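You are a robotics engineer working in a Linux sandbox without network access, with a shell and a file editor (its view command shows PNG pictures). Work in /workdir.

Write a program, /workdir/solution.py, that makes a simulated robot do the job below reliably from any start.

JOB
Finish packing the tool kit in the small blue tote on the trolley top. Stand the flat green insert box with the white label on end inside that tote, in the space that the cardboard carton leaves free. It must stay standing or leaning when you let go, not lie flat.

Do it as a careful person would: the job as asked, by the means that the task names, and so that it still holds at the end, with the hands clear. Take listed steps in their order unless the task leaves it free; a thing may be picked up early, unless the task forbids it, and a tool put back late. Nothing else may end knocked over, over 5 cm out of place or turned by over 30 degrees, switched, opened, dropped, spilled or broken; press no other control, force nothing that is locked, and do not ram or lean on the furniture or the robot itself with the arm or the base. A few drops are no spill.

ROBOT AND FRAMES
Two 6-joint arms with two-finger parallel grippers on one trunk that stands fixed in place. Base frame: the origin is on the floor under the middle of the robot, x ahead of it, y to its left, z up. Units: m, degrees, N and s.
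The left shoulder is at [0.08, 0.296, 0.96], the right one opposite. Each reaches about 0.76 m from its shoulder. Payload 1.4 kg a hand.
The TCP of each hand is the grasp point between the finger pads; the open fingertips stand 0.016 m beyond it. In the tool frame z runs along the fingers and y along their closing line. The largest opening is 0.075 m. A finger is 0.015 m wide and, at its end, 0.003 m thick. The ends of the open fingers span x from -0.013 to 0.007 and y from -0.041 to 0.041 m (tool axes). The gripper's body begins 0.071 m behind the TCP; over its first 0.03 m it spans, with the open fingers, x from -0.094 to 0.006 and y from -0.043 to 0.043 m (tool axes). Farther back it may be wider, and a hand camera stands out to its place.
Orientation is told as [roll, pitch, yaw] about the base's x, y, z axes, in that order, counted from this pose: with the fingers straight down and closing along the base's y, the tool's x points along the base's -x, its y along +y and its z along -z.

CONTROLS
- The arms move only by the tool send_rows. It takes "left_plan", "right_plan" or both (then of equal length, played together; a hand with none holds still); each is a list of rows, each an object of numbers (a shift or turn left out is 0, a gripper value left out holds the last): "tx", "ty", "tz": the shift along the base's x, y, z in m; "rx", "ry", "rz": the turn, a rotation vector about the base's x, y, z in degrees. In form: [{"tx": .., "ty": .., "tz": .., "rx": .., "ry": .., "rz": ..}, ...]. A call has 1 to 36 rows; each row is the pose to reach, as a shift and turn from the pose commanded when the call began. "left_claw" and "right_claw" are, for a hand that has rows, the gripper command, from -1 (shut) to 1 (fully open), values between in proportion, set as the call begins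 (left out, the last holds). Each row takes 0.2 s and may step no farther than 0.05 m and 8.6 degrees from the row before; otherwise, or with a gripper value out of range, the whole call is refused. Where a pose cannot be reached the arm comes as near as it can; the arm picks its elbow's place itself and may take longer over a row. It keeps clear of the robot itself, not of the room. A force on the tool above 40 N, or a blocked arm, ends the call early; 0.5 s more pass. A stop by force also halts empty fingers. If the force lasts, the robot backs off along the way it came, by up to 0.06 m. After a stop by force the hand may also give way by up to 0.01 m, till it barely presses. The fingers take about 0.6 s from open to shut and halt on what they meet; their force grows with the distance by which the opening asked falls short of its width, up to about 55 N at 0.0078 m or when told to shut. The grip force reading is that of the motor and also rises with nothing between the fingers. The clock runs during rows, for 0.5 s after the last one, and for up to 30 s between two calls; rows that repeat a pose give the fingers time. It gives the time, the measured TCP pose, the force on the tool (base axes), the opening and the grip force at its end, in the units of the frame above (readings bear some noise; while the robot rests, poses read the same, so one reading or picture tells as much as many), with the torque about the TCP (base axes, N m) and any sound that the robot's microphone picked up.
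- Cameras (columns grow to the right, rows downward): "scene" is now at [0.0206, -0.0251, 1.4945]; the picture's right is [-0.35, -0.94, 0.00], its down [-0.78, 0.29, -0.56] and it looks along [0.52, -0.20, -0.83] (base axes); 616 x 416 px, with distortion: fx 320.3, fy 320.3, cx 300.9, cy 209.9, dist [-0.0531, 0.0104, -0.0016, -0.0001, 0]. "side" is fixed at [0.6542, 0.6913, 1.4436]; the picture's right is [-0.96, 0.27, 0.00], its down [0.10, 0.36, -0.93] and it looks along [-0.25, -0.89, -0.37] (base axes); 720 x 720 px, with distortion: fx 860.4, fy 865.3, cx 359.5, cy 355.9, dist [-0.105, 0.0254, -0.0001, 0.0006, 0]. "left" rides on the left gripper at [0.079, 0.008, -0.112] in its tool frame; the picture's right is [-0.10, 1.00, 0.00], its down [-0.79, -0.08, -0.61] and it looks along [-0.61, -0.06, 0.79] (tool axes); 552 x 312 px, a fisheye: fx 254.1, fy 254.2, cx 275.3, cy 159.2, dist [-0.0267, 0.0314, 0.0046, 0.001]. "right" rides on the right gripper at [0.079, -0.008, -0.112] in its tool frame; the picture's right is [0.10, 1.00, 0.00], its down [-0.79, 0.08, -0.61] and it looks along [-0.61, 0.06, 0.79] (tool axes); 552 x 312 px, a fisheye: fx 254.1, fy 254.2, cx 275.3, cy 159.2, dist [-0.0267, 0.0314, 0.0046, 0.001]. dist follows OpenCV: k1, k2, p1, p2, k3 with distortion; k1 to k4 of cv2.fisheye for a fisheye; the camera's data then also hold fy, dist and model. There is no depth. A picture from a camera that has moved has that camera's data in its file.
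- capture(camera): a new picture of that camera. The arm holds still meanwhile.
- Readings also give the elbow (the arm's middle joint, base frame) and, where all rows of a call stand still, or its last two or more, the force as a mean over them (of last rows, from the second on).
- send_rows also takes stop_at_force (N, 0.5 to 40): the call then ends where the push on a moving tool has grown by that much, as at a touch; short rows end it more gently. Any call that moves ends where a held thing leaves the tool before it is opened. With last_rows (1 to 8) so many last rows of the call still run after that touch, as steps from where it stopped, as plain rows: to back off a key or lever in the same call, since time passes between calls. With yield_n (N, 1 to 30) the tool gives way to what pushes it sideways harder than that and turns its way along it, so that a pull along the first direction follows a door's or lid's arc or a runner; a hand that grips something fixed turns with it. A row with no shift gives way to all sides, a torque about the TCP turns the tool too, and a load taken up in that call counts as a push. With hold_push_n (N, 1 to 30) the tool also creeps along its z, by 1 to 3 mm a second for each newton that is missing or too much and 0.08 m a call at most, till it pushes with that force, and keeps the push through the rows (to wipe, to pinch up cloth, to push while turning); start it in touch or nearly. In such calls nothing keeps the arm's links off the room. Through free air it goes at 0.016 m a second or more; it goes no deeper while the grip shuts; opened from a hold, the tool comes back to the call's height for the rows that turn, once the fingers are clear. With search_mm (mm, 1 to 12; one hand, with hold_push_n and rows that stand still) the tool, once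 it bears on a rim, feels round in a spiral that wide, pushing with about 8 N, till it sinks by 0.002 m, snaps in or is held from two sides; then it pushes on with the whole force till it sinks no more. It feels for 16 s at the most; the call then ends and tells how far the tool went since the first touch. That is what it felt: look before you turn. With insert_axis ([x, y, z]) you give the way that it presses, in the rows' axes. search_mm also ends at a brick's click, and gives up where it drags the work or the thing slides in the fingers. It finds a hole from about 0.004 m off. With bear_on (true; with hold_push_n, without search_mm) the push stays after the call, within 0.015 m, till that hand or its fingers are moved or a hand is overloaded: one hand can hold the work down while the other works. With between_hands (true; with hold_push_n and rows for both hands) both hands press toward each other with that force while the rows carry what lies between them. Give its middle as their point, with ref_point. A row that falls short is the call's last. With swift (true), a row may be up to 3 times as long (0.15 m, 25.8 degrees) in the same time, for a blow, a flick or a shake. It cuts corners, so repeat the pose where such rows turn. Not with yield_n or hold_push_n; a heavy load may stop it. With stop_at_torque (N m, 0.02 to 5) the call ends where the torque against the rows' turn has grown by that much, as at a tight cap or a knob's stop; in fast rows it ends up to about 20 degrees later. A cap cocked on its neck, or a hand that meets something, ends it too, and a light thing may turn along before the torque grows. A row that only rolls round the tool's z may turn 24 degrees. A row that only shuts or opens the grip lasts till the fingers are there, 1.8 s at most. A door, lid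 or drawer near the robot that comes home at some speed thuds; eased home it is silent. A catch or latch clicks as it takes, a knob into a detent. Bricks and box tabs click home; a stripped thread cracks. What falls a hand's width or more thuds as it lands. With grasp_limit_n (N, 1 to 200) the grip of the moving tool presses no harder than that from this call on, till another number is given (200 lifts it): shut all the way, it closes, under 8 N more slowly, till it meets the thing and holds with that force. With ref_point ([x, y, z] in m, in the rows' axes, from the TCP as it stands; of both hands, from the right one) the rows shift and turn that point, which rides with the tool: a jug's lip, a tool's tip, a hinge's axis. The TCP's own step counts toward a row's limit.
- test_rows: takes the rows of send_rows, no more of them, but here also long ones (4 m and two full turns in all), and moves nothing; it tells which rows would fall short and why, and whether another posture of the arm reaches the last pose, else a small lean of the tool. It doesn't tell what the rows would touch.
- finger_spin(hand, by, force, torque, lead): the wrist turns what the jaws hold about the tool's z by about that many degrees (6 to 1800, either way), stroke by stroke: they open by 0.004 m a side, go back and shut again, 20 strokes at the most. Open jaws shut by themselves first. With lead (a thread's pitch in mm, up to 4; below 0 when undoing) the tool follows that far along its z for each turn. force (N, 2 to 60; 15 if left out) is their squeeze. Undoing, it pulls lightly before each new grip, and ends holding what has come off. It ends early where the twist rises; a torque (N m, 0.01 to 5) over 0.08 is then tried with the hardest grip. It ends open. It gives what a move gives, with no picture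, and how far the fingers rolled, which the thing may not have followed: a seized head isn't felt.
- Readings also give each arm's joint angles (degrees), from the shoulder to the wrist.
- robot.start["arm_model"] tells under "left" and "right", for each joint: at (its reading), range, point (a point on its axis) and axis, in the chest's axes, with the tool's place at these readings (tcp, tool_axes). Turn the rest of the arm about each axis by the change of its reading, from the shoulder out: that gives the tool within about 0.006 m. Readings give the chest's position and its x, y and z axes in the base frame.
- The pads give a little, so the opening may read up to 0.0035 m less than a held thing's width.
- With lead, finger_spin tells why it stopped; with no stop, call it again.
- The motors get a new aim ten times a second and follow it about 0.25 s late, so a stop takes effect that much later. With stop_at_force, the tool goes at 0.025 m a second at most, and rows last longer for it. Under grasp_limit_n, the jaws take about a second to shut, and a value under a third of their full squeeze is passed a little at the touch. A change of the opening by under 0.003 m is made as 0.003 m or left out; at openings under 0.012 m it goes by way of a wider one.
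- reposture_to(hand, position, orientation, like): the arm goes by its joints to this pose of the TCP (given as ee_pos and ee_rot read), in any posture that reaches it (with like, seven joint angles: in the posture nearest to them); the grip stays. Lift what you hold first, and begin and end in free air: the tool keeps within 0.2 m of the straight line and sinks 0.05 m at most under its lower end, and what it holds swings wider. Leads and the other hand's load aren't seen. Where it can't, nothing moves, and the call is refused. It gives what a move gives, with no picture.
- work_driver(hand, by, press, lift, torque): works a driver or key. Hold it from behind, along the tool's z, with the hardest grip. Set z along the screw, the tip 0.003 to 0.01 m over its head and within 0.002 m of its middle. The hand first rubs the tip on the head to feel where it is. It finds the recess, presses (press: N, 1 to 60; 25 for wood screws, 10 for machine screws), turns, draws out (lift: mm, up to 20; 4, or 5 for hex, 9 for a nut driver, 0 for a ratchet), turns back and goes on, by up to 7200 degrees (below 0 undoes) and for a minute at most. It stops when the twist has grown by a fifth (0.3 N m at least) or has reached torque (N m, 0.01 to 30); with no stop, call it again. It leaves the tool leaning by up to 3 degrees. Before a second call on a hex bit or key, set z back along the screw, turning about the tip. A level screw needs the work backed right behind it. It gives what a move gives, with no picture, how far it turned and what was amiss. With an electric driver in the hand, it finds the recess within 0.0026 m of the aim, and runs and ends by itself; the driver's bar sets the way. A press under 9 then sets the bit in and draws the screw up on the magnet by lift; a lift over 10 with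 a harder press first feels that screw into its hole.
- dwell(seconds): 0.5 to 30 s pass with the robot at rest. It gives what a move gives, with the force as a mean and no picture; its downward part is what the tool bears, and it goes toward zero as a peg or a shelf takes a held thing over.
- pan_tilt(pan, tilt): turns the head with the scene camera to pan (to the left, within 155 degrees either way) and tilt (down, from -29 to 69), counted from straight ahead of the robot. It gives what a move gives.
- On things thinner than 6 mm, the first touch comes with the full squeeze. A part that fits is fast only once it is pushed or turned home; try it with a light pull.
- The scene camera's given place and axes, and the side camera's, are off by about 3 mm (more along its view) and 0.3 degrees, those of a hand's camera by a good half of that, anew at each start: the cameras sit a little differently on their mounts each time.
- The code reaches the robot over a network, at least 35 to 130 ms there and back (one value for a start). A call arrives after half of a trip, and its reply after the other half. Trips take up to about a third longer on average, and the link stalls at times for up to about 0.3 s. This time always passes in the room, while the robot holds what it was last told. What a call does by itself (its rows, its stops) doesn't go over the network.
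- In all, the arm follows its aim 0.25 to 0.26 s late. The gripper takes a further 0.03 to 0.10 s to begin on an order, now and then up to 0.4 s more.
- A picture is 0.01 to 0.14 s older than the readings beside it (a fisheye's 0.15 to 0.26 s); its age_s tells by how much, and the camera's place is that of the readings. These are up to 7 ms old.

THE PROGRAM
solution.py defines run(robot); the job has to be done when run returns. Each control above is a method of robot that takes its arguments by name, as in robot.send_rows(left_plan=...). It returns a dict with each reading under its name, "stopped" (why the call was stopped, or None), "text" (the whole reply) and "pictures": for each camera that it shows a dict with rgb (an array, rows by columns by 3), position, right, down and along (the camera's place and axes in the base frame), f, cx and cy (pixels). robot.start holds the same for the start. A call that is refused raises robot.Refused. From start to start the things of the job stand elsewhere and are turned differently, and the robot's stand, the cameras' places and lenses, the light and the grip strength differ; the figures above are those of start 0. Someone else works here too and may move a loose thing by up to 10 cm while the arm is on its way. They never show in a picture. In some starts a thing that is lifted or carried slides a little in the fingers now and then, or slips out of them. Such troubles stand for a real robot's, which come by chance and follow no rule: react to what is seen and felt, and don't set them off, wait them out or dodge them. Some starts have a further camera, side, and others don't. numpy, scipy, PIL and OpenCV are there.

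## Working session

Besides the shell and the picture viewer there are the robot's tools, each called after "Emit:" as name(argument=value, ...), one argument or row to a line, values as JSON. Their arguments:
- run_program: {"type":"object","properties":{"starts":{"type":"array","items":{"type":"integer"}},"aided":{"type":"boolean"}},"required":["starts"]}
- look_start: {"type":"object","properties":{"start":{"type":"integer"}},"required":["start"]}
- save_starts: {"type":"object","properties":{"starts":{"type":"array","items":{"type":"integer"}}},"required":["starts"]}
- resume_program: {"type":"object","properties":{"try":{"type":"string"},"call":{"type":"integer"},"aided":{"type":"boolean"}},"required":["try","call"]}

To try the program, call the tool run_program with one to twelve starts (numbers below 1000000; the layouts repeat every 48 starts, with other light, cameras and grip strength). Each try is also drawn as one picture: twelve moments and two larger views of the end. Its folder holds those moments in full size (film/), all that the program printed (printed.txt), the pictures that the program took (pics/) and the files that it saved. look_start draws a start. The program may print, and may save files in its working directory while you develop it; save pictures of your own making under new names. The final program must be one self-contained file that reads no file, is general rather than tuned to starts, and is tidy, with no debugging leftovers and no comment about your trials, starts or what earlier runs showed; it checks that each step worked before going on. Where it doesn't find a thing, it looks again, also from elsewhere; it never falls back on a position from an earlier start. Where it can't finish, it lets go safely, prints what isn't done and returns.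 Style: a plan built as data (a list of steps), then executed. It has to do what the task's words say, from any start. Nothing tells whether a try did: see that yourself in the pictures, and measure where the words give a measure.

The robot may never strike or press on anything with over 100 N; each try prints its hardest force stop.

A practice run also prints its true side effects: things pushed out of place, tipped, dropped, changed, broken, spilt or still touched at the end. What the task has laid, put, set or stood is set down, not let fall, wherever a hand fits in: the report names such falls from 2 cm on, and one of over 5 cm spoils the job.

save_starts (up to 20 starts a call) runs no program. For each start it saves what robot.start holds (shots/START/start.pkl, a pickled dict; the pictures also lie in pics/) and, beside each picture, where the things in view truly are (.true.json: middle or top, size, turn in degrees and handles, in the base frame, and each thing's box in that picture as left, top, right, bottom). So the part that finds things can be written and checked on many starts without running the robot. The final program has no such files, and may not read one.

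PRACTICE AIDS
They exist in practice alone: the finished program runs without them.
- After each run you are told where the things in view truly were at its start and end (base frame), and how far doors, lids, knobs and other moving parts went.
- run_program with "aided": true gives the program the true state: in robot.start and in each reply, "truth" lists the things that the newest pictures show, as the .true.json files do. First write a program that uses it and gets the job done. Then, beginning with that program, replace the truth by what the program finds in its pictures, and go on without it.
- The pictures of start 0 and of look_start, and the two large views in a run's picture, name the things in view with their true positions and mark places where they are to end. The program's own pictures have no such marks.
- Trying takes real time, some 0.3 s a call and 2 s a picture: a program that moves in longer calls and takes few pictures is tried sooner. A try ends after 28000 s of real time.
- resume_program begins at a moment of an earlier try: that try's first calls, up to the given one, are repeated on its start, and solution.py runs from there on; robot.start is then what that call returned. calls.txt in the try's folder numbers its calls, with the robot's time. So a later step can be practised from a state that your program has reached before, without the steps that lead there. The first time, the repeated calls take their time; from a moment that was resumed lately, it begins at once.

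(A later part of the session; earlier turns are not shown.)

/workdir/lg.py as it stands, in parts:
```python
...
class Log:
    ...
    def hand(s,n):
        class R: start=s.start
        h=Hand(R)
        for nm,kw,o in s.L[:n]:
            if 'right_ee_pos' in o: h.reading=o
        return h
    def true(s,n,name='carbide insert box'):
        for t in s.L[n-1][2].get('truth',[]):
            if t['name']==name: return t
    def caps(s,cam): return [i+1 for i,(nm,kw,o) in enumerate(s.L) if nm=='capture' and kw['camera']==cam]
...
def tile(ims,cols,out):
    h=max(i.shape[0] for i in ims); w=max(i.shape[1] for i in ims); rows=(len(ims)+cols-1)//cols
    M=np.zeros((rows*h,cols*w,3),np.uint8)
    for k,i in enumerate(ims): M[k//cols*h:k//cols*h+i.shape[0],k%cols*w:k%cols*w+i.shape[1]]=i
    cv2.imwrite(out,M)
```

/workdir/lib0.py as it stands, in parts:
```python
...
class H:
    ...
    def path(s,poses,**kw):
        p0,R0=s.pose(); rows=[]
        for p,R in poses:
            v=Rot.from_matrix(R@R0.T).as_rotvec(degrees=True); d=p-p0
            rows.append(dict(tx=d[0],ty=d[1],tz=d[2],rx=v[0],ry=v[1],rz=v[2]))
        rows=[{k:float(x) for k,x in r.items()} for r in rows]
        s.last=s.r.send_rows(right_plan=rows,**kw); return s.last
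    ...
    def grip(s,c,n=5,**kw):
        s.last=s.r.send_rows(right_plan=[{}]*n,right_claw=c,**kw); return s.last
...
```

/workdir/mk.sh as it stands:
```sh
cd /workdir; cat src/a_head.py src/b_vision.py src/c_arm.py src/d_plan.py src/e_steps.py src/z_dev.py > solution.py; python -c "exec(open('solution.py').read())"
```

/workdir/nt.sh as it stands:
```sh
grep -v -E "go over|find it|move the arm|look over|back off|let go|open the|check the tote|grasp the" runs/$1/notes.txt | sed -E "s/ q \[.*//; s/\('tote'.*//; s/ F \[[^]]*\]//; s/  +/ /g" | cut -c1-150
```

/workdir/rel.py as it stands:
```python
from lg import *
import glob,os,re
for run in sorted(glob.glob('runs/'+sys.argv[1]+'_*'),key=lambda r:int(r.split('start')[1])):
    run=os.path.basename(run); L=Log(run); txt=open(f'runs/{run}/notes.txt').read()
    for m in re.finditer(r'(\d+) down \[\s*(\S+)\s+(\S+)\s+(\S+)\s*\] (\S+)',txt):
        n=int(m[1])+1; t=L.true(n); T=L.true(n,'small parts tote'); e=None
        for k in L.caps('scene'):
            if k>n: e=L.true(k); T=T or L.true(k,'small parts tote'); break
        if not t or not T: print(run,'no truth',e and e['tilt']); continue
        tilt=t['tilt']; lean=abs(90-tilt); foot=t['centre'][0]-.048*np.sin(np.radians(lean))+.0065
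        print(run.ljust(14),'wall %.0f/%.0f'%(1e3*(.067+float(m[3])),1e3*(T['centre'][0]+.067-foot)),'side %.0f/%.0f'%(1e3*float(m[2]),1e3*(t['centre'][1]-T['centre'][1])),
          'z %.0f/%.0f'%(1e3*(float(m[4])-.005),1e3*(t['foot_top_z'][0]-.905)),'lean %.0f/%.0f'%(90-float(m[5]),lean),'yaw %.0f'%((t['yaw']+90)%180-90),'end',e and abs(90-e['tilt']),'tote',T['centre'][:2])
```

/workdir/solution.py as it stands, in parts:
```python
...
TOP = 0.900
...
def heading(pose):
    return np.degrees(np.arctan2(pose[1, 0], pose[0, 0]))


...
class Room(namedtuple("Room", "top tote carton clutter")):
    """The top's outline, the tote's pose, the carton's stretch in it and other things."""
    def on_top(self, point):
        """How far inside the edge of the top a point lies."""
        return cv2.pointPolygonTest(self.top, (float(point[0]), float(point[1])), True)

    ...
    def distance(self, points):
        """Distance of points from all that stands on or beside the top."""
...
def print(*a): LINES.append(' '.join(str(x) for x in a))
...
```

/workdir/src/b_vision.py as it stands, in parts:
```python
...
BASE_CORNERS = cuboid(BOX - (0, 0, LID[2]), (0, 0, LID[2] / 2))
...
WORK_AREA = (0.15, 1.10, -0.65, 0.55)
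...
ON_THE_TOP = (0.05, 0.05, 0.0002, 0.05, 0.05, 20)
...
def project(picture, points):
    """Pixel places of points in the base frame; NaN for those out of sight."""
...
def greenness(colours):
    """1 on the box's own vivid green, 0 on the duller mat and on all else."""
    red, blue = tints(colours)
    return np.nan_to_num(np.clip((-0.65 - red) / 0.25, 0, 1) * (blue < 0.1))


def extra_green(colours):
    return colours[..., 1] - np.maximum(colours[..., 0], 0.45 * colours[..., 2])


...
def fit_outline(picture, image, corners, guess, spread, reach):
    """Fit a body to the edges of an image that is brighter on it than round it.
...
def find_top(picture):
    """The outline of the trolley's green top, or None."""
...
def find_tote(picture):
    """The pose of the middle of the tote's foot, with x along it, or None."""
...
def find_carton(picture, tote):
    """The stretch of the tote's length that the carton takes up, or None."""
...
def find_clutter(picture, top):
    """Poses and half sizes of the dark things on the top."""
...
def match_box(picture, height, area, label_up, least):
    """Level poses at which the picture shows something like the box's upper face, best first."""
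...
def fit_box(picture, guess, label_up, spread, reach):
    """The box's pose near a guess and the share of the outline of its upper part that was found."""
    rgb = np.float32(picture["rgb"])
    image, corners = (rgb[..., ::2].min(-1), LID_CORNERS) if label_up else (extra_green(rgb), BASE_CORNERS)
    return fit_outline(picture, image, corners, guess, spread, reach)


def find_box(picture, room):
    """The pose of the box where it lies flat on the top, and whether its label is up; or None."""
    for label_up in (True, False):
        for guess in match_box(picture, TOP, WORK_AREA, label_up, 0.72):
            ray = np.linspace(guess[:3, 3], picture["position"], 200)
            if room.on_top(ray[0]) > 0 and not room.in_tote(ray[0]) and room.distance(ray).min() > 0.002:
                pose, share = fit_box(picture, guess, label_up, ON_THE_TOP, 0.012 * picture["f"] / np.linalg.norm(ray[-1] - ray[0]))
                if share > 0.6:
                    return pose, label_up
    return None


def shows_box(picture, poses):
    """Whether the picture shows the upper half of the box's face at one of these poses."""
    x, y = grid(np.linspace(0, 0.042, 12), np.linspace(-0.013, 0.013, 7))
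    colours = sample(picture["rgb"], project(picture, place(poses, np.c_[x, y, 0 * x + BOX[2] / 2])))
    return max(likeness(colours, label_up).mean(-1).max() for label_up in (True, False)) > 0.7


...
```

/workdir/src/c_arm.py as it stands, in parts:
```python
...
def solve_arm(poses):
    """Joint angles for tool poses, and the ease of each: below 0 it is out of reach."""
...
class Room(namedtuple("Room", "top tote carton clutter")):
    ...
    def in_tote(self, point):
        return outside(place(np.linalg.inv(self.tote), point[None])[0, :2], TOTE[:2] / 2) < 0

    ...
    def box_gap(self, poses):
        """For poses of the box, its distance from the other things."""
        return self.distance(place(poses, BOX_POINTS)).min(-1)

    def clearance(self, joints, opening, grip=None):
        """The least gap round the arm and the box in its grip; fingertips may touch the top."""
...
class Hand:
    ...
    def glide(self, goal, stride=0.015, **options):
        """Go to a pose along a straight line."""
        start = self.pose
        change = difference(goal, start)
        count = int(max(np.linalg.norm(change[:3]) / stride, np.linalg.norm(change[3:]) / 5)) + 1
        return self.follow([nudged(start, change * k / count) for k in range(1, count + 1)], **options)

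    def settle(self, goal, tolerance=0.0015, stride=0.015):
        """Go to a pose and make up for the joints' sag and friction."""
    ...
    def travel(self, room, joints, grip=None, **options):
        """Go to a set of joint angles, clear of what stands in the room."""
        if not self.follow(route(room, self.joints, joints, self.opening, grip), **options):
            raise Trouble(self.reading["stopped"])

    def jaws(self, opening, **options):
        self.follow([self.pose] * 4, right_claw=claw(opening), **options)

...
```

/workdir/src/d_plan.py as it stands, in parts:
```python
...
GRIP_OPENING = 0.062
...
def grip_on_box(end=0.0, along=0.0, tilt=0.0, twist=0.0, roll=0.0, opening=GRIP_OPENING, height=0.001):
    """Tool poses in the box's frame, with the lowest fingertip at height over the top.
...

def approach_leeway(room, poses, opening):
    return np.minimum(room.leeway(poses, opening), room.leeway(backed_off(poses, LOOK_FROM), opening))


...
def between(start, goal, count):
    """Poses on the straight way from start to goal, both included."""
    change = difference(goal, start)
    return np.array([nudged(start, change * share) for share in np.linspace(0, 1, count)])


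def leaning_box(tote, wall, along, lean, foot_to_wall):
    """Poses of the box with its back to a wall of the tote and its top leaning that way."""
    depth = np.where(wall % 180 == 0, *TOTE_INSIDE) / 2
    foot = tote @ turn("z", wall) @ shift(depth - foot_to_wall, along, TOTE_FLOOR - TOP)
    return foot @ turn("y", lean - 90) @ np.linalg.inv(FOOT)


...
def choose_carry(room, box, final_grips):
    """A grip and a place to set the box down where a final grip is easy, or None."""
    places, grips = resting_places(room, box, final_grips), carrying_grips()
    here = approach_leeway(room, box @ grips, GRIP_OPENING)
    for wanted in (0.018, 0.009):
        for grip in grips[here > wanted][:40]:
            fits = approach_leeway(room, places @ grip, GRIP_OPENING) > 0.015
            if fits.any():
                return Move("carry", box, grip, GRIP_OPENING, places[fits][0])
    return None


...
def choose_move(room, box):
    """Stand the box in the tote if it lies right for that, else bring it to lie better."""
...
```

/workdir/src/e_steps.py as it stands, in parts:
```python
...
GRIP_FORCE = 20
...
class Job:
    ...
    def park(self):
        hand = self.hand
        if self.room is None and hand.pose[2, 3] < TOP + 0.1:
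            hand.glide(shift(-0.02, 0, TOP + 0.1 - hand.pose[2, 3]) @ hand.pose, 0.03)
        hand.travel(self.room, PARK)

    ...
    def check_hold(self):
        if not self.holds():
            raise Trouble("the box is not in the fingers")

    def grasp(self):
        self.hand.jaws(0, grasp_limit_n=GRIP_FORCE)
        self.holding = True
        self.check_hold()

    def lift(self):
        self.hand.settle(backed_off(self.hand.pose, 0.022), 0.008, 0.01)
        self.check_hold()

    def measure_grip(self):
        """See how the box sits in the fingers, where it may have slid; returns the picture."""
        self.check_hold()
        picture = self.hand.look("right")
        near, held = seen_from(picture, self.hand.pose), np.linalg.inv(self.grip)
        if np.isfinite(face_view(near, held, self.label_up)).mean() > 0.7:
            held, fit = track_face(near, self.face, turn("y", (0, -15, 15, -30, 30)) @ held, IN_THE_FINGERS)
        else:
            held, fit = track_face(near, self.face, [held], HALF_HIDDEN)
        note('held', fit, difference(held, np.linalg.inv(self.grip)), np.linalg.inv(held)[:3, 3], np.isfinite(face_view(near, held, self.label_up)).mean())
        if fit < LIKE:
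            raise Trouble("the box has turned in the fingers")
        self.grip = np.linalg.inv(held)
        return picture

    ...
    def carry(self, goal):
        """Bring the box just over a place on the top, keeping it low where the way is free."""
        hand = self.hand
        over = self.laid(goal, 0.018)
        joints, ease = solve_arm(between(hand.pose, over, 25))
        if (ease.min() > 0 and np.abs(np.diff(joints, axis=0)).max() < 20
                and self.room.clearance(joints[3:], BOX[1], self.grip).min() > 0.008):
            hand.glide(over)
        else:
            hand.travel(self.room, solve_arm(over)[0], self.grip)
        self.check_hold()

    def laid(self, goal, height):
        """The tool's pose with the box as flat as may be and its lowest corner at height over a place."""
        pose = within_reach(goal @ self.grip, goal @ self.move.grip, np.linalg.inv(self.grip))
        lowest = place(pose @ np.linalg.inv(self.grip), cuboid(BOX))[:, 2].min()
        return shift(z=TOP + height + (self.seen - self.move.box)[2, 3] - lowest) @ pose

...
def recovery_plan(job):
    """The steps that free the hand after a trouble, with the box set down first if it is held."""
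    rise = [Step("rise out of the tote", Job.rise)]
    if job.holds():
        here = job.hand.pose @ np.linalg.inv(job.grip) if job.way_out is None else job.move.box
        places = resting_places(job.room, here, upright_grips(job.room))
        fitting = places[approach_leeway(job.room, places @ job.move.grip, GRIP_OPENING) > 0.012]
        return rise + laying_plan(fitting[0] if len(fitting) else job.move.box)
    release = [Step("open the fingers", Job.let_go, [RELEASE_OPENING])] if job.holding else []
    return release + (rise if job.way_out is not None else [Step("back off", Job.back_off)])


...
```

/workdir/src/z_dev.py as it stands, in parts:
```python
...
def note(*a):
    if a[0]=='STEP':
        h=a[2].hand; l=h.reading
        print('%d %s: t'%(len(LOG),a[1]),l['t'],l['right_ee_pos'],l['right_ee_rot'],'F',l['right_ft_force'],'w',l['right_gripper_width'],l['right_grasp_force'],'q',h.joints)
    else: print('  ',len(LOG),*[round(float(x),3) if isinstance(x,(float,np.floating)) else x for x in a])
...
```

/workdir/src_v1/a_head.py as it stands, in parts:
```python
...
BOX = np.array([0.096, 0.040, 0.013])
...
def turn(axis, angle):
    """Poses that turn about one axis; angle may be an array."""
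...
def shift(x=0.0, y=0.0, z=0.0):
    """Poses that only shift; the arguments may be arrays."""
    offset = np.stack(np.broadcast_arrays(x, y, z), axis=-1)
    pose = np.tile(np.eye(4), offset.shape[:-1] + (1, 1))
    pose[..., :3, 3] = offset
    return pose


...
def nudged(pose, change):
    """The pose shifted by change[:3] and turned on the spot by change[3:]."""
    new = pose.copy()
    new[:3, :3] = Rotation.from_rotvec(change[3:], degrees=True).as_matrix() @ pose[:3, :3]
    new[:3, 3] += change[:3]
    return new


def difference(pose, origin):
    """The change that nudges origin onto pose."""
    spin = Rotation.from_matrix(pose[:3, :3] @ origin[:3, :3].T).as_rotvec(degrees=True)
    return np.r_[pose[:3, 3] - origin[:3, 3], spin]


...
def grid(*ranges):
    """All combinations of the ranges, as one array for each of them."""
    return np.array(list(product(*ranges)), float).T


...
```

```bash
cd /workdir && cat > t15.py <<'EOF'
from lg import *
L=Log('014_start6')
for n in L.caps('scene'):
  if 66<n<90:
    pic=L.pic(n); top=find_top(pic); tote=find_tote(pic)
    if tote is None: print(n,'no tote'); continue
    room=Room(top,tote,find_carton(pic,tote),find_clutter(pic,top))
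    print(n,L.true(n) and L.true(n)['centre'])
    for label_up in (True, False):
        for guess in match_box(pic, TOP, WORK_AREA, label_up, 0.5):
            ray = np.linspace(guess[:3, 3], pic["position"], 200)
            pose, share = fit_box(pic, guess, label_up, ON_THE_TOP, 0.012 * pic["f"] / np.linalg.norm(ray[-1] - ray[0]))
            print('  ',label_up,guess[:3,3],heading(guess),room.on_top(ray[0]),room.distance(ray).min(),share,pose[:3,3],heading(pose))
pic=L.pic(81); c=project(pic,np.array([.54,-.18,.91])).astype(int)
crop=pic['rgb'][c[1]-45:c[1]+45,c[0]-60:c[0]+60]
e=extra_green(np.float32(crop)); e=np.uint8(np.clip(e*2,0,255))
g=np.uint8(255*greenness(crop))
tile([cv2.resize(i,None,fx=4,fy=4,interpolation=cv2.INTER_NEAREST) for i in (crop[...,::-1],cv2.cvtColor(e,cv2.COLOR_GRAY2BGR),cv2.cvtColor(g,cv2.COLOR_GRAY2BGR))],3,'/tmp/a.png')
EOF
python t15.py; diff <(sed -n '/vision/,/the arm and its room/p' runs/014_start6/solution.py) src/b_vision.py
```

```text
67 [0.535, -0.182, 0.906]
   True [0.212  0.316  0.9065] 78.0 -0.20180183728422174 0.3529005122675462 0.296875 [0.2171 0.3171 0.9065] 81.5660086236889
   True [ 0.618  -0.082   0.9065] 90.0 0.2679999768733978 -0.005431794938754973 0.375 [ 0.6238 -0.08    0.9065] 90.24245474151869
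   True [0.202  0.14   0.9065] 72.0 -0.14947004747822606 0.2887961889568149 0.296875 [0.2025 0.144  0.9065] 71.64977357812973
   True [0.424  0.508  0.9065] 24.000000000000004 -0.2097906858232435 0.3350106262911485 0.2826086956521739 [0.4334 0.5146 0.9065] 34.79228342754767
   True [ 0.156  -0.37    0.9065] 59.99999999999999 -0.19682479069196088 0.10499998807907127 0.359375 [ 0.1541 -0.3766  0.9065] 53.17970552478691
   True [1.084  0.194  0.9065] 6.000000000000001 -0.020513902858918832 0.06619435918962377 0.59375 [1.0561 0.1895 0.9065] 8.522009150603438
   True [0.636  0.25   0.9065] 162.0 0.10600974545802444 0.11820711037224663 0.5 [0.6442 0.255  0.9065] 164.8094562408139
   True [0.678  0.422  0.9065] 168.0 -0.04048553136613 0.22412056805332628 0.5 [0.686  0.4159 0.9065] 165.8833510491318
   True [0.882  0.368  0.9065] 162.0 0.06132282512265874 0.19234200407476731 0.5 [0.8774 0.3659 0.9065] 165.12585168811827
   True [0.836  0.198  0.9065] 168.0 0.2245943298971568 0.08459352280798112 0.5 [0.8332 0.2051 0.9065] 165.29334708331683
   True [0.196  0.268  0.9065] 78.0 -0.18422812478605144 0.3444229058563967 0.12280701754385964 [0.1989 0.2641 0.9065] 83.78366801723904
   False [ 0.534  -0.18    0.9065] 96.00000000000001 0.18399998545646667 -0.006513954262748256 0.5 [ 0.5368 -0.1788  0.9065] 87.46693155351683
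   False [ 0.278  -0.25    0.9065] 0.0 -0.07199999690055847 0.22499998807907137 0.5151515151515151 [ 0.2808 -0.2529  0.9065] 0.15053658988390956
   False [0.276  0.002  0.9065] 0.0 -0.07400000095367432 0.20803422292600865 0.24242424242424243 [0.2786 0.0021 0.9065] 0.975915369013473
73 [0.535, -0.182, 0.906]
   True [0.202  0.14   0.9065] 72.0 -0.14853777142087923 0.2892827458221602 0.21875 [0.2017 0.1435 0.9065] 72.21292979185411
   True [0.212  0.314  0.9065] 78.0 -0.19662044911969828 0.352989639794647 0.265625 [0.2172 0.3171 0.9065] 82.70813554501194
   True [ 0.618  -0.082   0.9065] 90.0 0.2679999768733978 -0.0054622983630954955 0.390625 [ 0.6237 -0.0806  0.9065] 89.97402064544251
   True [0.424  0.508  0.9065] 24.000000000000004 -0.2097906858232435 0.33630785631262816 0.2826086956521739 [0.4332 0.5146 0.9065] 35.779434439945106
   True [1.084  0.194  0.9065] 6.000000000000001 -0.020511300947905934 0.08215050259332227 0.59375 [1.0567 0.1893 0.9065] 9.56771876375639
   True [0.636  0.25   0.9065] 162.0 0.10600974545802444 0.11965921052989807 0.5 [0.6442 0.255  0.9065] 165.00432981558342
   True [1.078  0.45   0.9065] 24.000000000000004 -0.030528623673083472 0.23655322853679997 0.53125 [1.0849 0.4478 0.9065] 28.740389087866376
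   True [0.678  0.422  0.9065] 168.0 -0.04048553136613 0.22549578378507792 0.515625 [0.686  0.4159 0.9065] 165.8754520620077
   True [0.884  0.368  0.9065] 162.0 0.06135985541563449 0.19377508652065484 0.5 [0.8778 0.3658 0.9065] 165.1090871026395
   True [ 0.15   -0.406   0.9065] 0.0 -0.19999998807907104 0.07099999213218708 0.453125 [ 0.1614 -0.4102  0.9065] 0.6289417558300306
   True [0.836  0.196  0.9065] 168.0 0.2264683555934806 0.08473241815240162 0.546875 [0.8333 0.2049 0.9065] 165.45174932431513
   True [ 0.244  -0.638   0.9065] 150.0 -0.21954498163902356 -0.16100000786781313 0.109375 [ 0.2425 -0.6414  0.9065] 155.4384291098906
   False [ 0.54   -0.18    0.9065] 102.0 0.1900000274181366 0.02947179917292551 0.5606060606060606 [ 0.5446 -0.1777  0.9065] 100.86387454713048
   False [ 0.278  -0.25    0.9065] 0.0 -0.07199999690055847 0.22699999213218722 0.5 [ 0.2809 -0.2531  0.9065] 0.1387439280436975
   False [0.276  0.002  0.9065] 0.0 -0.07400000095367432 0.20809385957390225 0.22727272727272727 [0.2782 0.002  0.9065] -0.3156493874217524
76 [0.535, -0.182, 0.906]
   True [0.212  0.314  0.9065] 78.0 -0.19918825037132198 0.3527830053242307 0.25 [0.2179 0.3176 0.9065] 85.53029231433004
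   True [0.202  0.14   0.9065] 72.0 -0.1494260577137396 0.28934823753185984 0.359375 [0.1997 0.1366 0.9065] 73.19917432166146
   True [ 0.618  -0.082   0.9065] 90.0 0.2679999768733978 -0.005456663514948411 0.375 [ 0.6239 -0.0803  0.9065] 90.43972729944157
   True [0.424  0.508  0.9065] 24.000000000000004 -0.2097906858232435 0.33581081567411325 0.2826086956521739 [0.4334 0.5145 0.9065] 35.40484667405349
   True [ 0.432  -0.636   0.9065] 144.0 -0.21735926568716032 -0.16100001192092897 0.296875 [ 0.4308 -0.6378  0.9065] 146.24599665894632
   True [1.084  0.194  0.9065] 6.000000000000001 -0.019999980926513672 0.07796329993190335 0.59375 [1.0561 0.1892 0.9065] 8.824913776651307
   True [0.636  0.25   0.9065] 162.0 0.10600974545802444 0.11891442713793728 0.5 [0.6442 0.255  0.9065] 164.78500099545562
   True [0.884  0.368  0.9065] 162.0 0.06135985541563449 0.1932562187752059 0.5 [0.878  0.3658 0.9065] 164.85954715948026
   True [0.678  0.422  0.9065] 168.0 -0.04048553136613 0.2248111507425184 0.515625 [0.686  0.4159 0.9065] 165.85857650643814
   True [ 0.298  -0.38    0.9065] 168.0 -0.0549181095227053 0.09499998807907126 0.453125 [ 0.2947 -0.3837  0.9065] 163.64632305365402
   True [0.838  0.196  0.9065] 168.0 0.22600001096725464 0.08450718208882418 0.5 [0.8329 0.2    0.9065] 174.80024423171932
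   False [ 0.534  -0.182   0.9065] 90.0 0.18399998545646667 -0.026983953262912197 0.4393939393939394 [ 0.5294 -0.1915  0.9065] 82.51235056416456
   False [ 0.278  -0.248   0.9065] 0.0 -0.07199999690055847 0.22699998807907137 0.5303030303030303 [ 0.2807 -0.2532  0.9065] -0.18680821468936198
   False [ 0.534  -0.132   0.9065] 90.0 0.18399998545646667 -0.03657272654967625 0.2727272727272727 [ 0.5435 -0.1267  0.9065] 75.14211269470614
   False [0.276  0.002  0.9065] 0.0 -0.07400000095367432 0.20820708697827361 0.21212121212121213 [0.2782 0.002  0.9065] 0.7705359015811092
81 [0.535, -0.182, 0.906]
   True [0.202  0.14   0.9065] 72.0 -0.14944045088473393 0.2892170808637558 0.265625 [0.2013 0.1435 0.9065] 71.55844296897035
   True [0.21   0.314  0.9065] 72.0 -0.1981716544289867 0.35434267787213647 0.234375 [0.2172 0.3108 0.9065] 84.86426735511736
   True [ 0.618  -0.082   0.9065] 90.0 0.26878664920185213 -0.005464730184212639 0.4375 [ 0.6237 -0.09    0.9065] 90.35628235313385
   True [ 0.272  -0.632   0.9065] 138.0 -0.201444790309654 -0.15500000786781312 0.3125 [ 0.2624 -0.6287  0.9065] 139.93622968318542
   True [0.424  0.508  0.9065] 24.000000000000004 -0.21151832787313332 0.33623997489035595 0.2826086956521739 [0.4332 0.5145 0.9065] 35.26460506295994
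   True [0.636  0.25   0.9065] 162.0 0.10484057312006297 0.11961900959581301 0.5 [0.6442 0.2549 0.9065] 164.9524729290188
   True [1.084  0.194  0.9065] 6.000000000000001 -0.019999980926513672 0.08394067933504472 0.578125 [1.0563 0.1893 0.9065] 9.014985238132066
   True [0.678  0.422  0.9065] 168.0 -0.041137166331693446 0.22544863244782112 0.515625 [0.686  0.4159 0.9065] 165.79760330886833
   True [0.884  0.368  0.9065] 162.0 0.06118559498431101 0.1937695079544521 0.5 [0.8778 0.3658 0.9065] 165.08622182029112
   True [ 0.512  -0.462   0.9065] 0.0 -0.01192027448381608 0.014999992132187036 0.484375 [ 0.5139 -0.4679  0.9065] -0.6498677503791371
   True [ 0.15   -0.406   0.9065] 0.0 -0.19955985023250333 0.07099999213218708 0.5 [ 0.162  -0.4102  0.9065] 0.6130482299239521
   True [1.078  0.45   0.9065] 24.000000000000004 -0.030528623673083472 0.2365580779407693 0.53125 [1.0843 0.4486 0.9065] 25.123078733979803
   True [0.838  0.196  0.9065] 168.0 0.22600001096725464 0.08501526160222546 0.5625 [0.8335 0.2045 0.9065] 165.897399432471
   False [ 0.54   -0.18    0.9065] 102.0 0.19134160920045526 0.029481350627511418 0.5454545454545454 [ 0.5446 -0.1776  0.9065] 101.1221139145881
   False [ 0.28   -0.252   0.9065] 0.0 -0.06824748766387255 0.22499999213218722 0.5151515151515151 [ 0.2809 -0.2531  0.9065] -0.07134042169495552
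   False [0.276  0.     0.9065] 0.0 -0.07367114092391307 0.20800703479537613 0.21212121212121213 [0.2782 0.     0.9065] -0.00698202024540679
84a85,88
> def extra_green(colours):
>     return colours[..., 1] - np.maximum(colours[..., 0], 0.45 * colours[..., 2])
> 
> 
248,249c252,253
<     rgb = picture["rgb"]
<     image, corners = (rgb[..., ::2].min(-1), LID_CORNERS) if label_up else (50 * greenness(rgb), BASE_CORNERS)
---
>     rgb = np.float32(picture["rgb"])
>     image, corners = (rgb[..., ::2].min(-1), LID_CORNERS) if label_up else (extra_green(rgb), BASE_CORNERS)
277c281
<     view = np.log(colours[..., 1] + 8) if label_up else greenness(colours)
---
>     view = np.log(colours[..., 1] + 8) if label_up else extra_green(colours)
323d326
< # ------------------------------------------------------ the arm and its room
```

View /tmp/a.png

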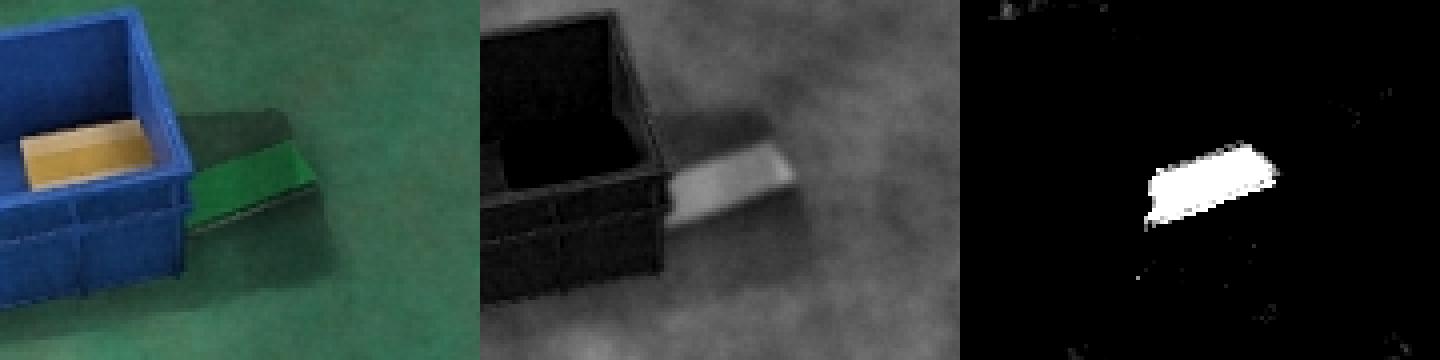

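```bash
cd /workdir && cat > t16.py <<'EOF'
from lg import *
import glob,os
for run in sorted(glob.glob('runs/01*')):
    run=os.path.basename(run)
    try: L=Log(run)
    except Exception as e: continue
    for cam in ('scene','right'):
      for n in L.caps(cam):
        t=L.true(n)
        if not t or t['tilt']<170 or t['centre'][2]>0.91: continue
        pic=L.pic(n); x,y,_=t['centre']
        out=[]
        for guess in list(match_box(pic,TOP,(x-.1,x+.1,y-.1,y+.1),False,0.4))[:1]:
            rgb=np.float32(pic['rgb'])
            for im in (50*greenness(rgb),extra_green(rgb),extra_green(rgb)+20*greenness(rgb)):
                sp,re=(ON_THE_TOP,0.012*pic['f']/np.linalg.norm(guess[:3,3]-pic['position'])) if cam=='scene' else ((0.02, 0.02, 0.008, 4, 4, 10),10)
                p,s=fit_outline(pic,im,BASE_CORNERS,guess,sp,re)
                out.append('%.2f (%.0f %.0f %.0f; tilt %.0f)'%(s,*(1e3*(p[:3,3]-t['centre'])),np.degrees(np.arccos(p[2,2]))))
        print(run,cam,n,*out)
EOF
python t16.py
```

```text
011_start7 scene 59 0.38 (2 -7 0; tilt 0) 0.52 (1 -5 0; tilt 0) 0.48 (0 -6 0; tilt 0)
011_start7 scene 66 0.65 (7 -8 1; tilt 0) 0.61 (6 -6 0; tilt 0) 0.61 (6 -6 0; tilt 0)
011_start7 right 60 0.86 (-2 -8 -6; tilt 5) 1.00 (-2 -8 -5; tilt 5) 0.95 (-3 -8 -5; tilt 4)
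014_start6 scene 67 0.50 (-1 2 0; tilt 0) 0.52 (2 3 0; tilt 0) 0.47 (0 2 0; tilt 0)
014_start6 scene 73 0.74 (8 2 0; tilt 0) 0.55 (10 4 0; tilt 0) 0.79 (8 3 0; tilt 0)
014_start6 scene 76 0.33 (1 2 0; tilt 0) 0.44 (-5 -9 0; tilt 0) 0.39 (-6 -9 0; tilt 0)
014_start6 scene 81 0.65 (8 2 0; tilt 0) 0.53 (10 4 0; tilt 0) 0.74 (8 3 0; tilt 0)
014_start6 right 68 0.88 (3 7 5; tilt 6) 0.91 (5 8 2; tilt 5) 0.89 (4 8 3; tilt 6)
014_start6 right 75 0.56 (3 3 3; tilt 4) 0.82 (3 3 2; tilt 3) 0.79 (3 3 3; tilt 5)
014_start6 right 77 0.67 (3 3 6; tilt 7) 0.80 (2 3 2; tilt 3) 0.74 (3 2 3; tilt 6)
014_start6 right 83 0.68 (3 4 7; tilt 9) 0.82 (2 5 2; tilt 3) 0.79 (3 4 4; tilt 7)
014_start6 right 86 0.77 (0 1 8; tilt 3) 0.98 (1 1 4; tilt 3) 0.86 (1 1 7; tilt 4)
014_start6 right 92 0.74 (-2 1 7; tilt 2) 0.91 (-2 2 4; tilt 3) 0.89 (-2 2 6; tilt 4)
014_start6 right 98 0.70 (-2 3 8; tilt 2) 0.94 (-2 3 5; tilt 4) 0.83 (-2 3 6; tilt 3)
```

```bash
cd /workdir && python - <<'EOF'
import re
s=open('src/b_vision.py').read()
old=s[s.index('def find_box(picture, room):'):s.index('def shows_box')]
new='''def find_box(picture, room):
    """The pose of the box where it lies flat on the top, and whether its label is up; or None."""
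    for label_up, least_outline in ((True, 0.6), (False, 0.4)):
        for guess in match_box(picture, TOP, WORK_AREA, label_up, 0.72):
            ray = np.linspace(guess[:3, 3], picture["position"], 200)
            if room.on_top(ray[0]) > 0 and not room.in_tote(ray[0]) and room.distance(ray).min() > 0.002:
                reach = 0.012 * picture["f"] / np.linalg.norm(ray[-1] - ray[0])
                pose, share = fit_box(picture, guess, label_up, ON_THE_TOP, reach)
                if share > least_outline:
                    return pose, label_up
    return None


'''
open('src/b_vision.py','w').write(s.replace(old,new))
EOF
cat > t15.py <<'EOF'
from lg import *
L=Log('014_start6')
pic=L.pic(81); top=find_top(pic); tote=find_tote(pic); room=Room(top,tote,find_carton(pic,tote),find_clutter(pic,top))
box,up=find_box(pic,room); move=choose_move(room,box); print(move.kind,heading(move.box),heading(move.goal),move.goal[:3,3])
h=L.hand(101); grip=move.grip
over=shift(z=0.018)@move.goal@grip
ch=difference(over,h.pose); print(ch)
for name,via in [('straight',ch*.5),('shift first',ch*(1,1,1,0,0,0)),('turn first',ch*(0,0,0,1,1,1))]:
    v=nudged(h.pose,via); P=np.r_[between(h.pose,v,13),between(v,over,13)]
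    j,e=solve_arm(P); print(name,e.min(),np.abs(np.diff(j,axis=0)).max(),room.clearance(j,BOX[1],grip))
print(h.joints,solve_arm(over)[0])
EOF
python t15.py
```

```text
carry 101.1221139145881 119.99999999999999 [ 0.42   -0.27    0.9065]
[-0.1052 -0.1072 -0.011  -6.4972  0.4685 14.8021]
straight 0.036822476646893906 1.3544376066269024 [-0.0075 -0.0083 -0.0038  0.0008 -0.0024 -0.0012  0.0033  0.0079  0.0125  0.017   0.0216  0.0264  0.0265  0.0265  0.0258  0.0251  0.0244  0.0236  0.0229  0.0222  0.0215  0.0208  0.0201  0.0194
  0.0187  0.018 ]
shift first 0.036822476646893906 3.5637020763257965 [-0.0075 -0.0039 -0.0025  0.003   0.012   0.0209  0.0299  0.029   0.0281  0.0272  0.0263  0.025   0.014   0.014   0.015   0.016   0.0171  0.0182  0.0194  0.0207  0.0205  0.02    0.0195  0.019
  0.0185  0.018 ]
turn first 0.012761765119783065 6.071309085463184 [-0.0075 -0.0083 -0.009  -0.0097 -0.0087 -0.007  -0.0054 -0.0038 -0.0032 -0.0037 -0.0025 -0.0013 -0.0001 -0.0001 -0.001  -0.0024  0.0065  0.0155  0.0244  0.0235  0.0226  0.0217  0.0208  0.0198
  0.0189  0.018 ]
[ 0.5 38.2 68.8 63.3 64.4 96.6] [-13.7182  26.2568  87.073   69.5888  69.3511  64.6911]
```

```bash
cd /workdir && python - <<'EOF'
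s=open('src/d_plan.py').read()
s=s.replace('''def approach_leeway(room, poses, opening):''','''def squared(grip):
    """The grip once the fingers have shut and turned the box into line with them."""
    x, y = grip[:2, 1] * np.sign(grip[1, 1])
    return shift(grip[0, 3]) @ turn("z", np.degrees(np.arctan2(x, y))) @ shift(*-grip[:2, 3]) @ grip


def approach_leeway(room, poses, opening):''')
s=s.replace('''            fits = approach_leeway(room, places @ grip, GRIP_OPENING) > 0.015''','''            fits = approach_leeway(room, places @ squared(grip), GRIP_OPENING) > 0.015''')
s=s.replace('''def leaning_box(tote, wall''','''def low_way(room, start, goal, grip):
    """The stops of a way that keeps the held box near the top, or None."""
    shifted = nudged(start, difference(goal, start) * (1, 1, 1, 0, 0, 0))
    for stops in ([goal], [shifted, goal]):
        poses = np.concatenate([between(a, b, 20) for a, b in zip([start] + stops, stops)])
        joints, ease = solve_arm(poses)
        gaps = room.clearance(joints, BOX[1], grip)
        if (ease[1:].min() > 0 and np.abs(np.diff(joints, axis=0)).max() < 25
                and gaps.min() > min(0.008, gaps[0] - 0.002)):
            return stops
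    return None


def leaning_box(tote, wall''')
open('src/d_plan.py','w').write(s)
s=open('src/e_steps.py').read()
old=s[s.index('    def grasp(self):'):s.index('    def measure_grip')]
new='''    def grasp(self):
        self.hand.jaws(0, grasp_limit_n=GRIP_FORCE)
        self.holding, self.grip = True, squared(self.grip)
        self.check_hold()

    def lift(self):
        """Raise the box a little, and away from whatever it lies near."""
        poses = shift(*grid((0, -0.008, 0.008), (0, -0.008, 0.008)), 0.021) @ self.hand.pose
        leeway = np.minimum(self.room.leeway(poses, BOX[1]), self.room.box_gap(poses @ np.linalg.inv(self.grip)))
        self.hand.settle(poses[np.argmax(np.minimum(leeway, 0.015))], 0.008, 0.01)
        self.check_hold()

'''
s=s.replace(old,new)
old=s[s.index('        hand = self.hand\n        over = self.laid(goal, 0.018)'):s.index('    def laid(self')]
new='''        over = self.laid(goal, 0.018)
        stops = low_way(self.room, self.hand.pose, over, self.grip)
        note('low way', stops and len(stops))
        if stops is None:
            self.hand.travel(self.room, solve_arm(over)[0], self.grip)
        for pose in stops or []:
            self.hand.glide(pose)
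            self.check_hold()

'''
s=s.replace(old,new)
s=s.replace("goal @ self.move.grip, np.linalg.inv(self.grip))","goal @ squared(self.move.grip), np.linalg.inv(self.grip))")
s=s.replace("places @ job.move.grip, GRIP_OPENING)","places @ squared(job.move.grip), GRIP_OPENING)")
open('src/e_steps.py','w').write(s)
EOF
sh mk.sh; python - <<'EOF'
import sys; sys.path.insert(0,'/workdir')
from lg import *
for e,tw in ((0,20),(180,20),(0,-10),(180,-20)):
    g=grip_on_box(e,-.018,-20,tw,6); print(g[:3,1],g[:3,3],squared(g)[:3,1],squared(g)[:3,3])
EOF
```

```text
[-0.3401  0.9345  0.1045] [-0.0226 -0.0033  0.0153] [-0.      0.9945  0.1045] [-0.0226  0.      0.0153]
[ 0.3401 -0.9345  0.1045] [0.0226 0.0033 0.0153] [ 0.     -0.9945  0.1045] [0.0226 0.     0.0153]
[0.1727 0.9794 0.1045] [-0.0237 -0.0006  0.0153] [0.     0.9945 0.1045] [-0.0237  0.      0.0153]
[-0.3401 -0.9345  0.1045] [ 0.0237 -0.0004  0.0153] [-0.     -0.9945  0.1045] [0.0237 0.     0.0153]
```

Emit:
resume_program(
  try="014_start6",
  call=70,
  aided=true,
)

```text
start 6: the program ran to its end; ended at 172 s after 51 calls; force stops 0; side effects: none; picture: runs/015_start6/film.png
truly, at the start (base frame, m): carbide insert box middle [0.593, -0.221, 0.906], turned 143.0 degrees; small parts tote middle [0.55, -0.031, 0.95], turned -90.0 degrees; circlips carton middle [0.55, -0.086, 0.925], turned -90.0 degrees; hand tap middle [0.429, -0.148, 0.526], turned 60.0 degrees; flange nut middle [0.43, 0.135, 0.528], turned -90.0 degrees; ring gauge middle [0.45, 0.335, 0.528], turned -90.0 degrees; steel bush middle [0.5, -0.255, 0.54], turned -90.0 degrees; hand tap middle [0.498, 0.203, 0.524], turned 40.0 degrees
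truly, at the end (base frame, m): carbide insert box middle [0.594, 0.013, 0.951], turned -180.0 degrees; small parts tote middle [0.551, -0.029, 0.95], turned -90.0 degrees; flange nut middle [0.43, 0.135, 0.528], turned -90.0 degrees; ring gauge middle [0.45, 0.335, 0.528], turned -90.0 degrees; hand tap middle [0.498, 0.203, 0.524], turned 40.0 degrees; circlips carton middle [0.55, -0.085, 0.925], turned -90.0 degrees
carry(down) stand(down) The job is done
```

```bash
cd /workdir && sh nt.sh 015_start6; python rel.py 015
```

```text
 [3 scene] ('box', [0.535, -0.182, 0.906], 101.0, 180, [0.9, 0.913]) 
3 find the box and a move for it: t 98.9 [0.2799, -0.3231, 1.1883] [-1.0, -48.6, -5.1] w 0.0537 0.1
 3 MOVE carry False [ 0.5445 -0.1776] 100.964 [-0.0226 0.0033 0.016 ] [ 0.2878 -0.2093 -0.9345] [ 0.42 -0.245]
 5 sight 0.97 [-0.0078 -0. 0.0031 0.5537 -2.0246 4.7229]
 8 miss 0.956 [ 0.0098 -0.0082 0.0173] [-0.0101 -0.0032 0.0034 0.5077 -2.3793 4.6154]
8 close in on it: t 109.1 [0.5413, -0.1922, 0.9434] [8.3, 20.6, -91.8] w 0.0617 0.2
 12 miss 0.932 [-0.0002 -0.0017 -0.0015] [-0.0124 -0.0031 0.0037 0.9029 -2.9934 4.7466]
12 bring the fingers round it: t 112.0 [0.5362, -0.2033, 0.9245] [9.0, 20.7, -91.2] w 0.0617 0.1
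14 lift it: t 116.2 [0.5273, -0.2129, 0.9403] [8.1, 20.2, -91.9] w 0.0399 16.5
 14 low way 1
15 carry the box to a free place: t 118.6 [0.416, -0.2681, 0.9501] [7.0, 19.3, -102.4] w 0.0399 16.4
18 set it down: t 121.7 [0.4159, -0.2675, 0.9258] [6.4, 19.8, -103.0] w 0.0399 16.4
 [23 scene] ('box', [0.428, -0.243, 0.906], 71.0, 180, [0.9, 0.913]) 
23 find the box and a move for it: t 129.7 [0.2797, -0.3212, 1.1877] [1.0, -47.9, -6.4] w 0.0619 0.1
 23 MOVE stand False [ 0.4362 -0.2406] -109.458 [ 0.0362 -0. 0.0126] [-0.3256 0. -0.9455] False
 25 sight 1.0 [-0.0072 -0.0001 0.0011 -0.0848 -0.2122 4.1503]
 27 miss 0.985 [-0.0098 0.0021 0.0194] [-0.0094 -0.0006 0.002 0.5437 -0.8115 4.75 ]
27 close in on it: t 139.2 [0.4219, -0.2674, 0.9402] [-0.1, 18.9, -105.7] w 0.0619 0.0
 31 miss 0.984 [-0.0018 0.0015 0.0013] [-0.0111 -0.0009 0.002 0.8446 -1.4264 4.6227]
31 bring the fingers round it: t 142.0 [0.4175, -0.2754, 0.9216] [0.6, 20.4, -104.4] w 0.0619 0.2
34 lift it: t 147.3 [0.419, -0.2773, 0.9424] [1.5, 19.7, -104.1] w 0.0398 16.1
 [35 right] ('box', [0.432, -0.246, 0.927], 72.0, 180, [0.92, 0.934]) 
 35 held 0.94 [ 0.0009 0.0004 -0.0005 -0.0987 2.0644 -1.729 ] [ 0.0346 -0.0012 0.0144] 0.893
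35 check the grip: t 147.3 [0.419, -0.2773, 0.9424] [1.5, 19.7, -104.1] w 0.0398 16.1
 35 stand 270.0 0.009 [ 0.045 -0.036] 74.5
 [37 right] ('box', [0.581, 0.016, 1.073], 124.0, 92, [1.024, 1.122]) 
 37 held 0.776 [-0. 0.0002 -0.0004 0.0113 -3.562 0.1805] [ 0.0353 -0.0014 0.0118] 0.897
37 tip it upright over the tote: t 154.7 [0.5679, 0.0159, 1.1164] [4.4, -70.5, -4.0] w 0.0398 16.4
 38 check tote 0.574 [-0.0003 0.0011 -0. 0.0003 -0.0004 0.1317] (np.float64(-0.093), np.float64(-0.016999999999999932), np.float64(-0.087), np.float64
 38 stand 270.0 0.01 [ 0.045 -0.036] 76.0
 [40 right] ('box', [0.575, 0.019, 1.025], 164.0, 98, [0.976, 1.074]) 
 40 held 0.746 [ 0.0037 -0.0002 -0. -0.1293 0.3188 0.0573] [ 0.0387 -0.0012 0.0107] 0.871
 40 tote 0.864 [-0.0048 -0.0094 0.007 -2.3101 -0.546 2.7948]
40 dip its foot into the tote: t 156.7 [0.5679, 0.0184, 1.0697] [2.3, -64.7, -3.4] w 0.0398 16.0
 40 stand 270.0 0.008 [ 0.045 -0.033] 74.5
 [42 right] ('box', [0.576, 0.017, 1.001], 179.0, 102, [0.953, 1.05]) 
 42 held 0.845 [-0.0006 -0.0001 -0.0018 -0.1393 -2.6119 -0.1151] [ 0.0379 -0.0012 0.0075] 0.872
 42 tote 0.871 [ 0.0015 -0.0001 0.0025 0.2614 -0.6196 0.3268]
42 lower it further: t 158.2 [0.5717, 0.0166, 1.0458] [-1.6, -60.3, 2.3] w 0.0398 15.9
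 42 stand 270.0 0.008 [ 0.045 -0.033] 76.0
 44 down [ 0.0442 -0.0352 0.0007] 76.022
 [45 right] ('box', [0.593, 0.013, 0.952], -179.0, 109, [0.904, 0.999]) 
45 set its foot on the floor: t 161.1 [0.5934, 0.0141, 0.9961] [-2.7, -54.2, 3.9] w 0.0398 16.3
46 let it lean on the wall: t 162.8 [0.5934, 0.0139, 0.9952] [-2.8, -54.1, 4.0] w 0.0537 0.1
48 draw the hand out: t 165.8 [0.5565, 0.0128, 1.0722] [-2.0, -54.2, 3.8] w 0.0537 0.1
 [51 scene] ('box', [0.594, 0.013, 0.951], -180.0, 110, [0.904, 0.999]) 
51 find the box and a move for it: t 170.4 [0.2806, -0.323, 1.1877] [0.1, -48.8, -6.8] w 0.0537 0.1
The job is done.
015_start6     wall 32/34 side 44/42 z -4/-1 lean 14/19 yaw 1 end 20 tote [0.551, -0.029]
```

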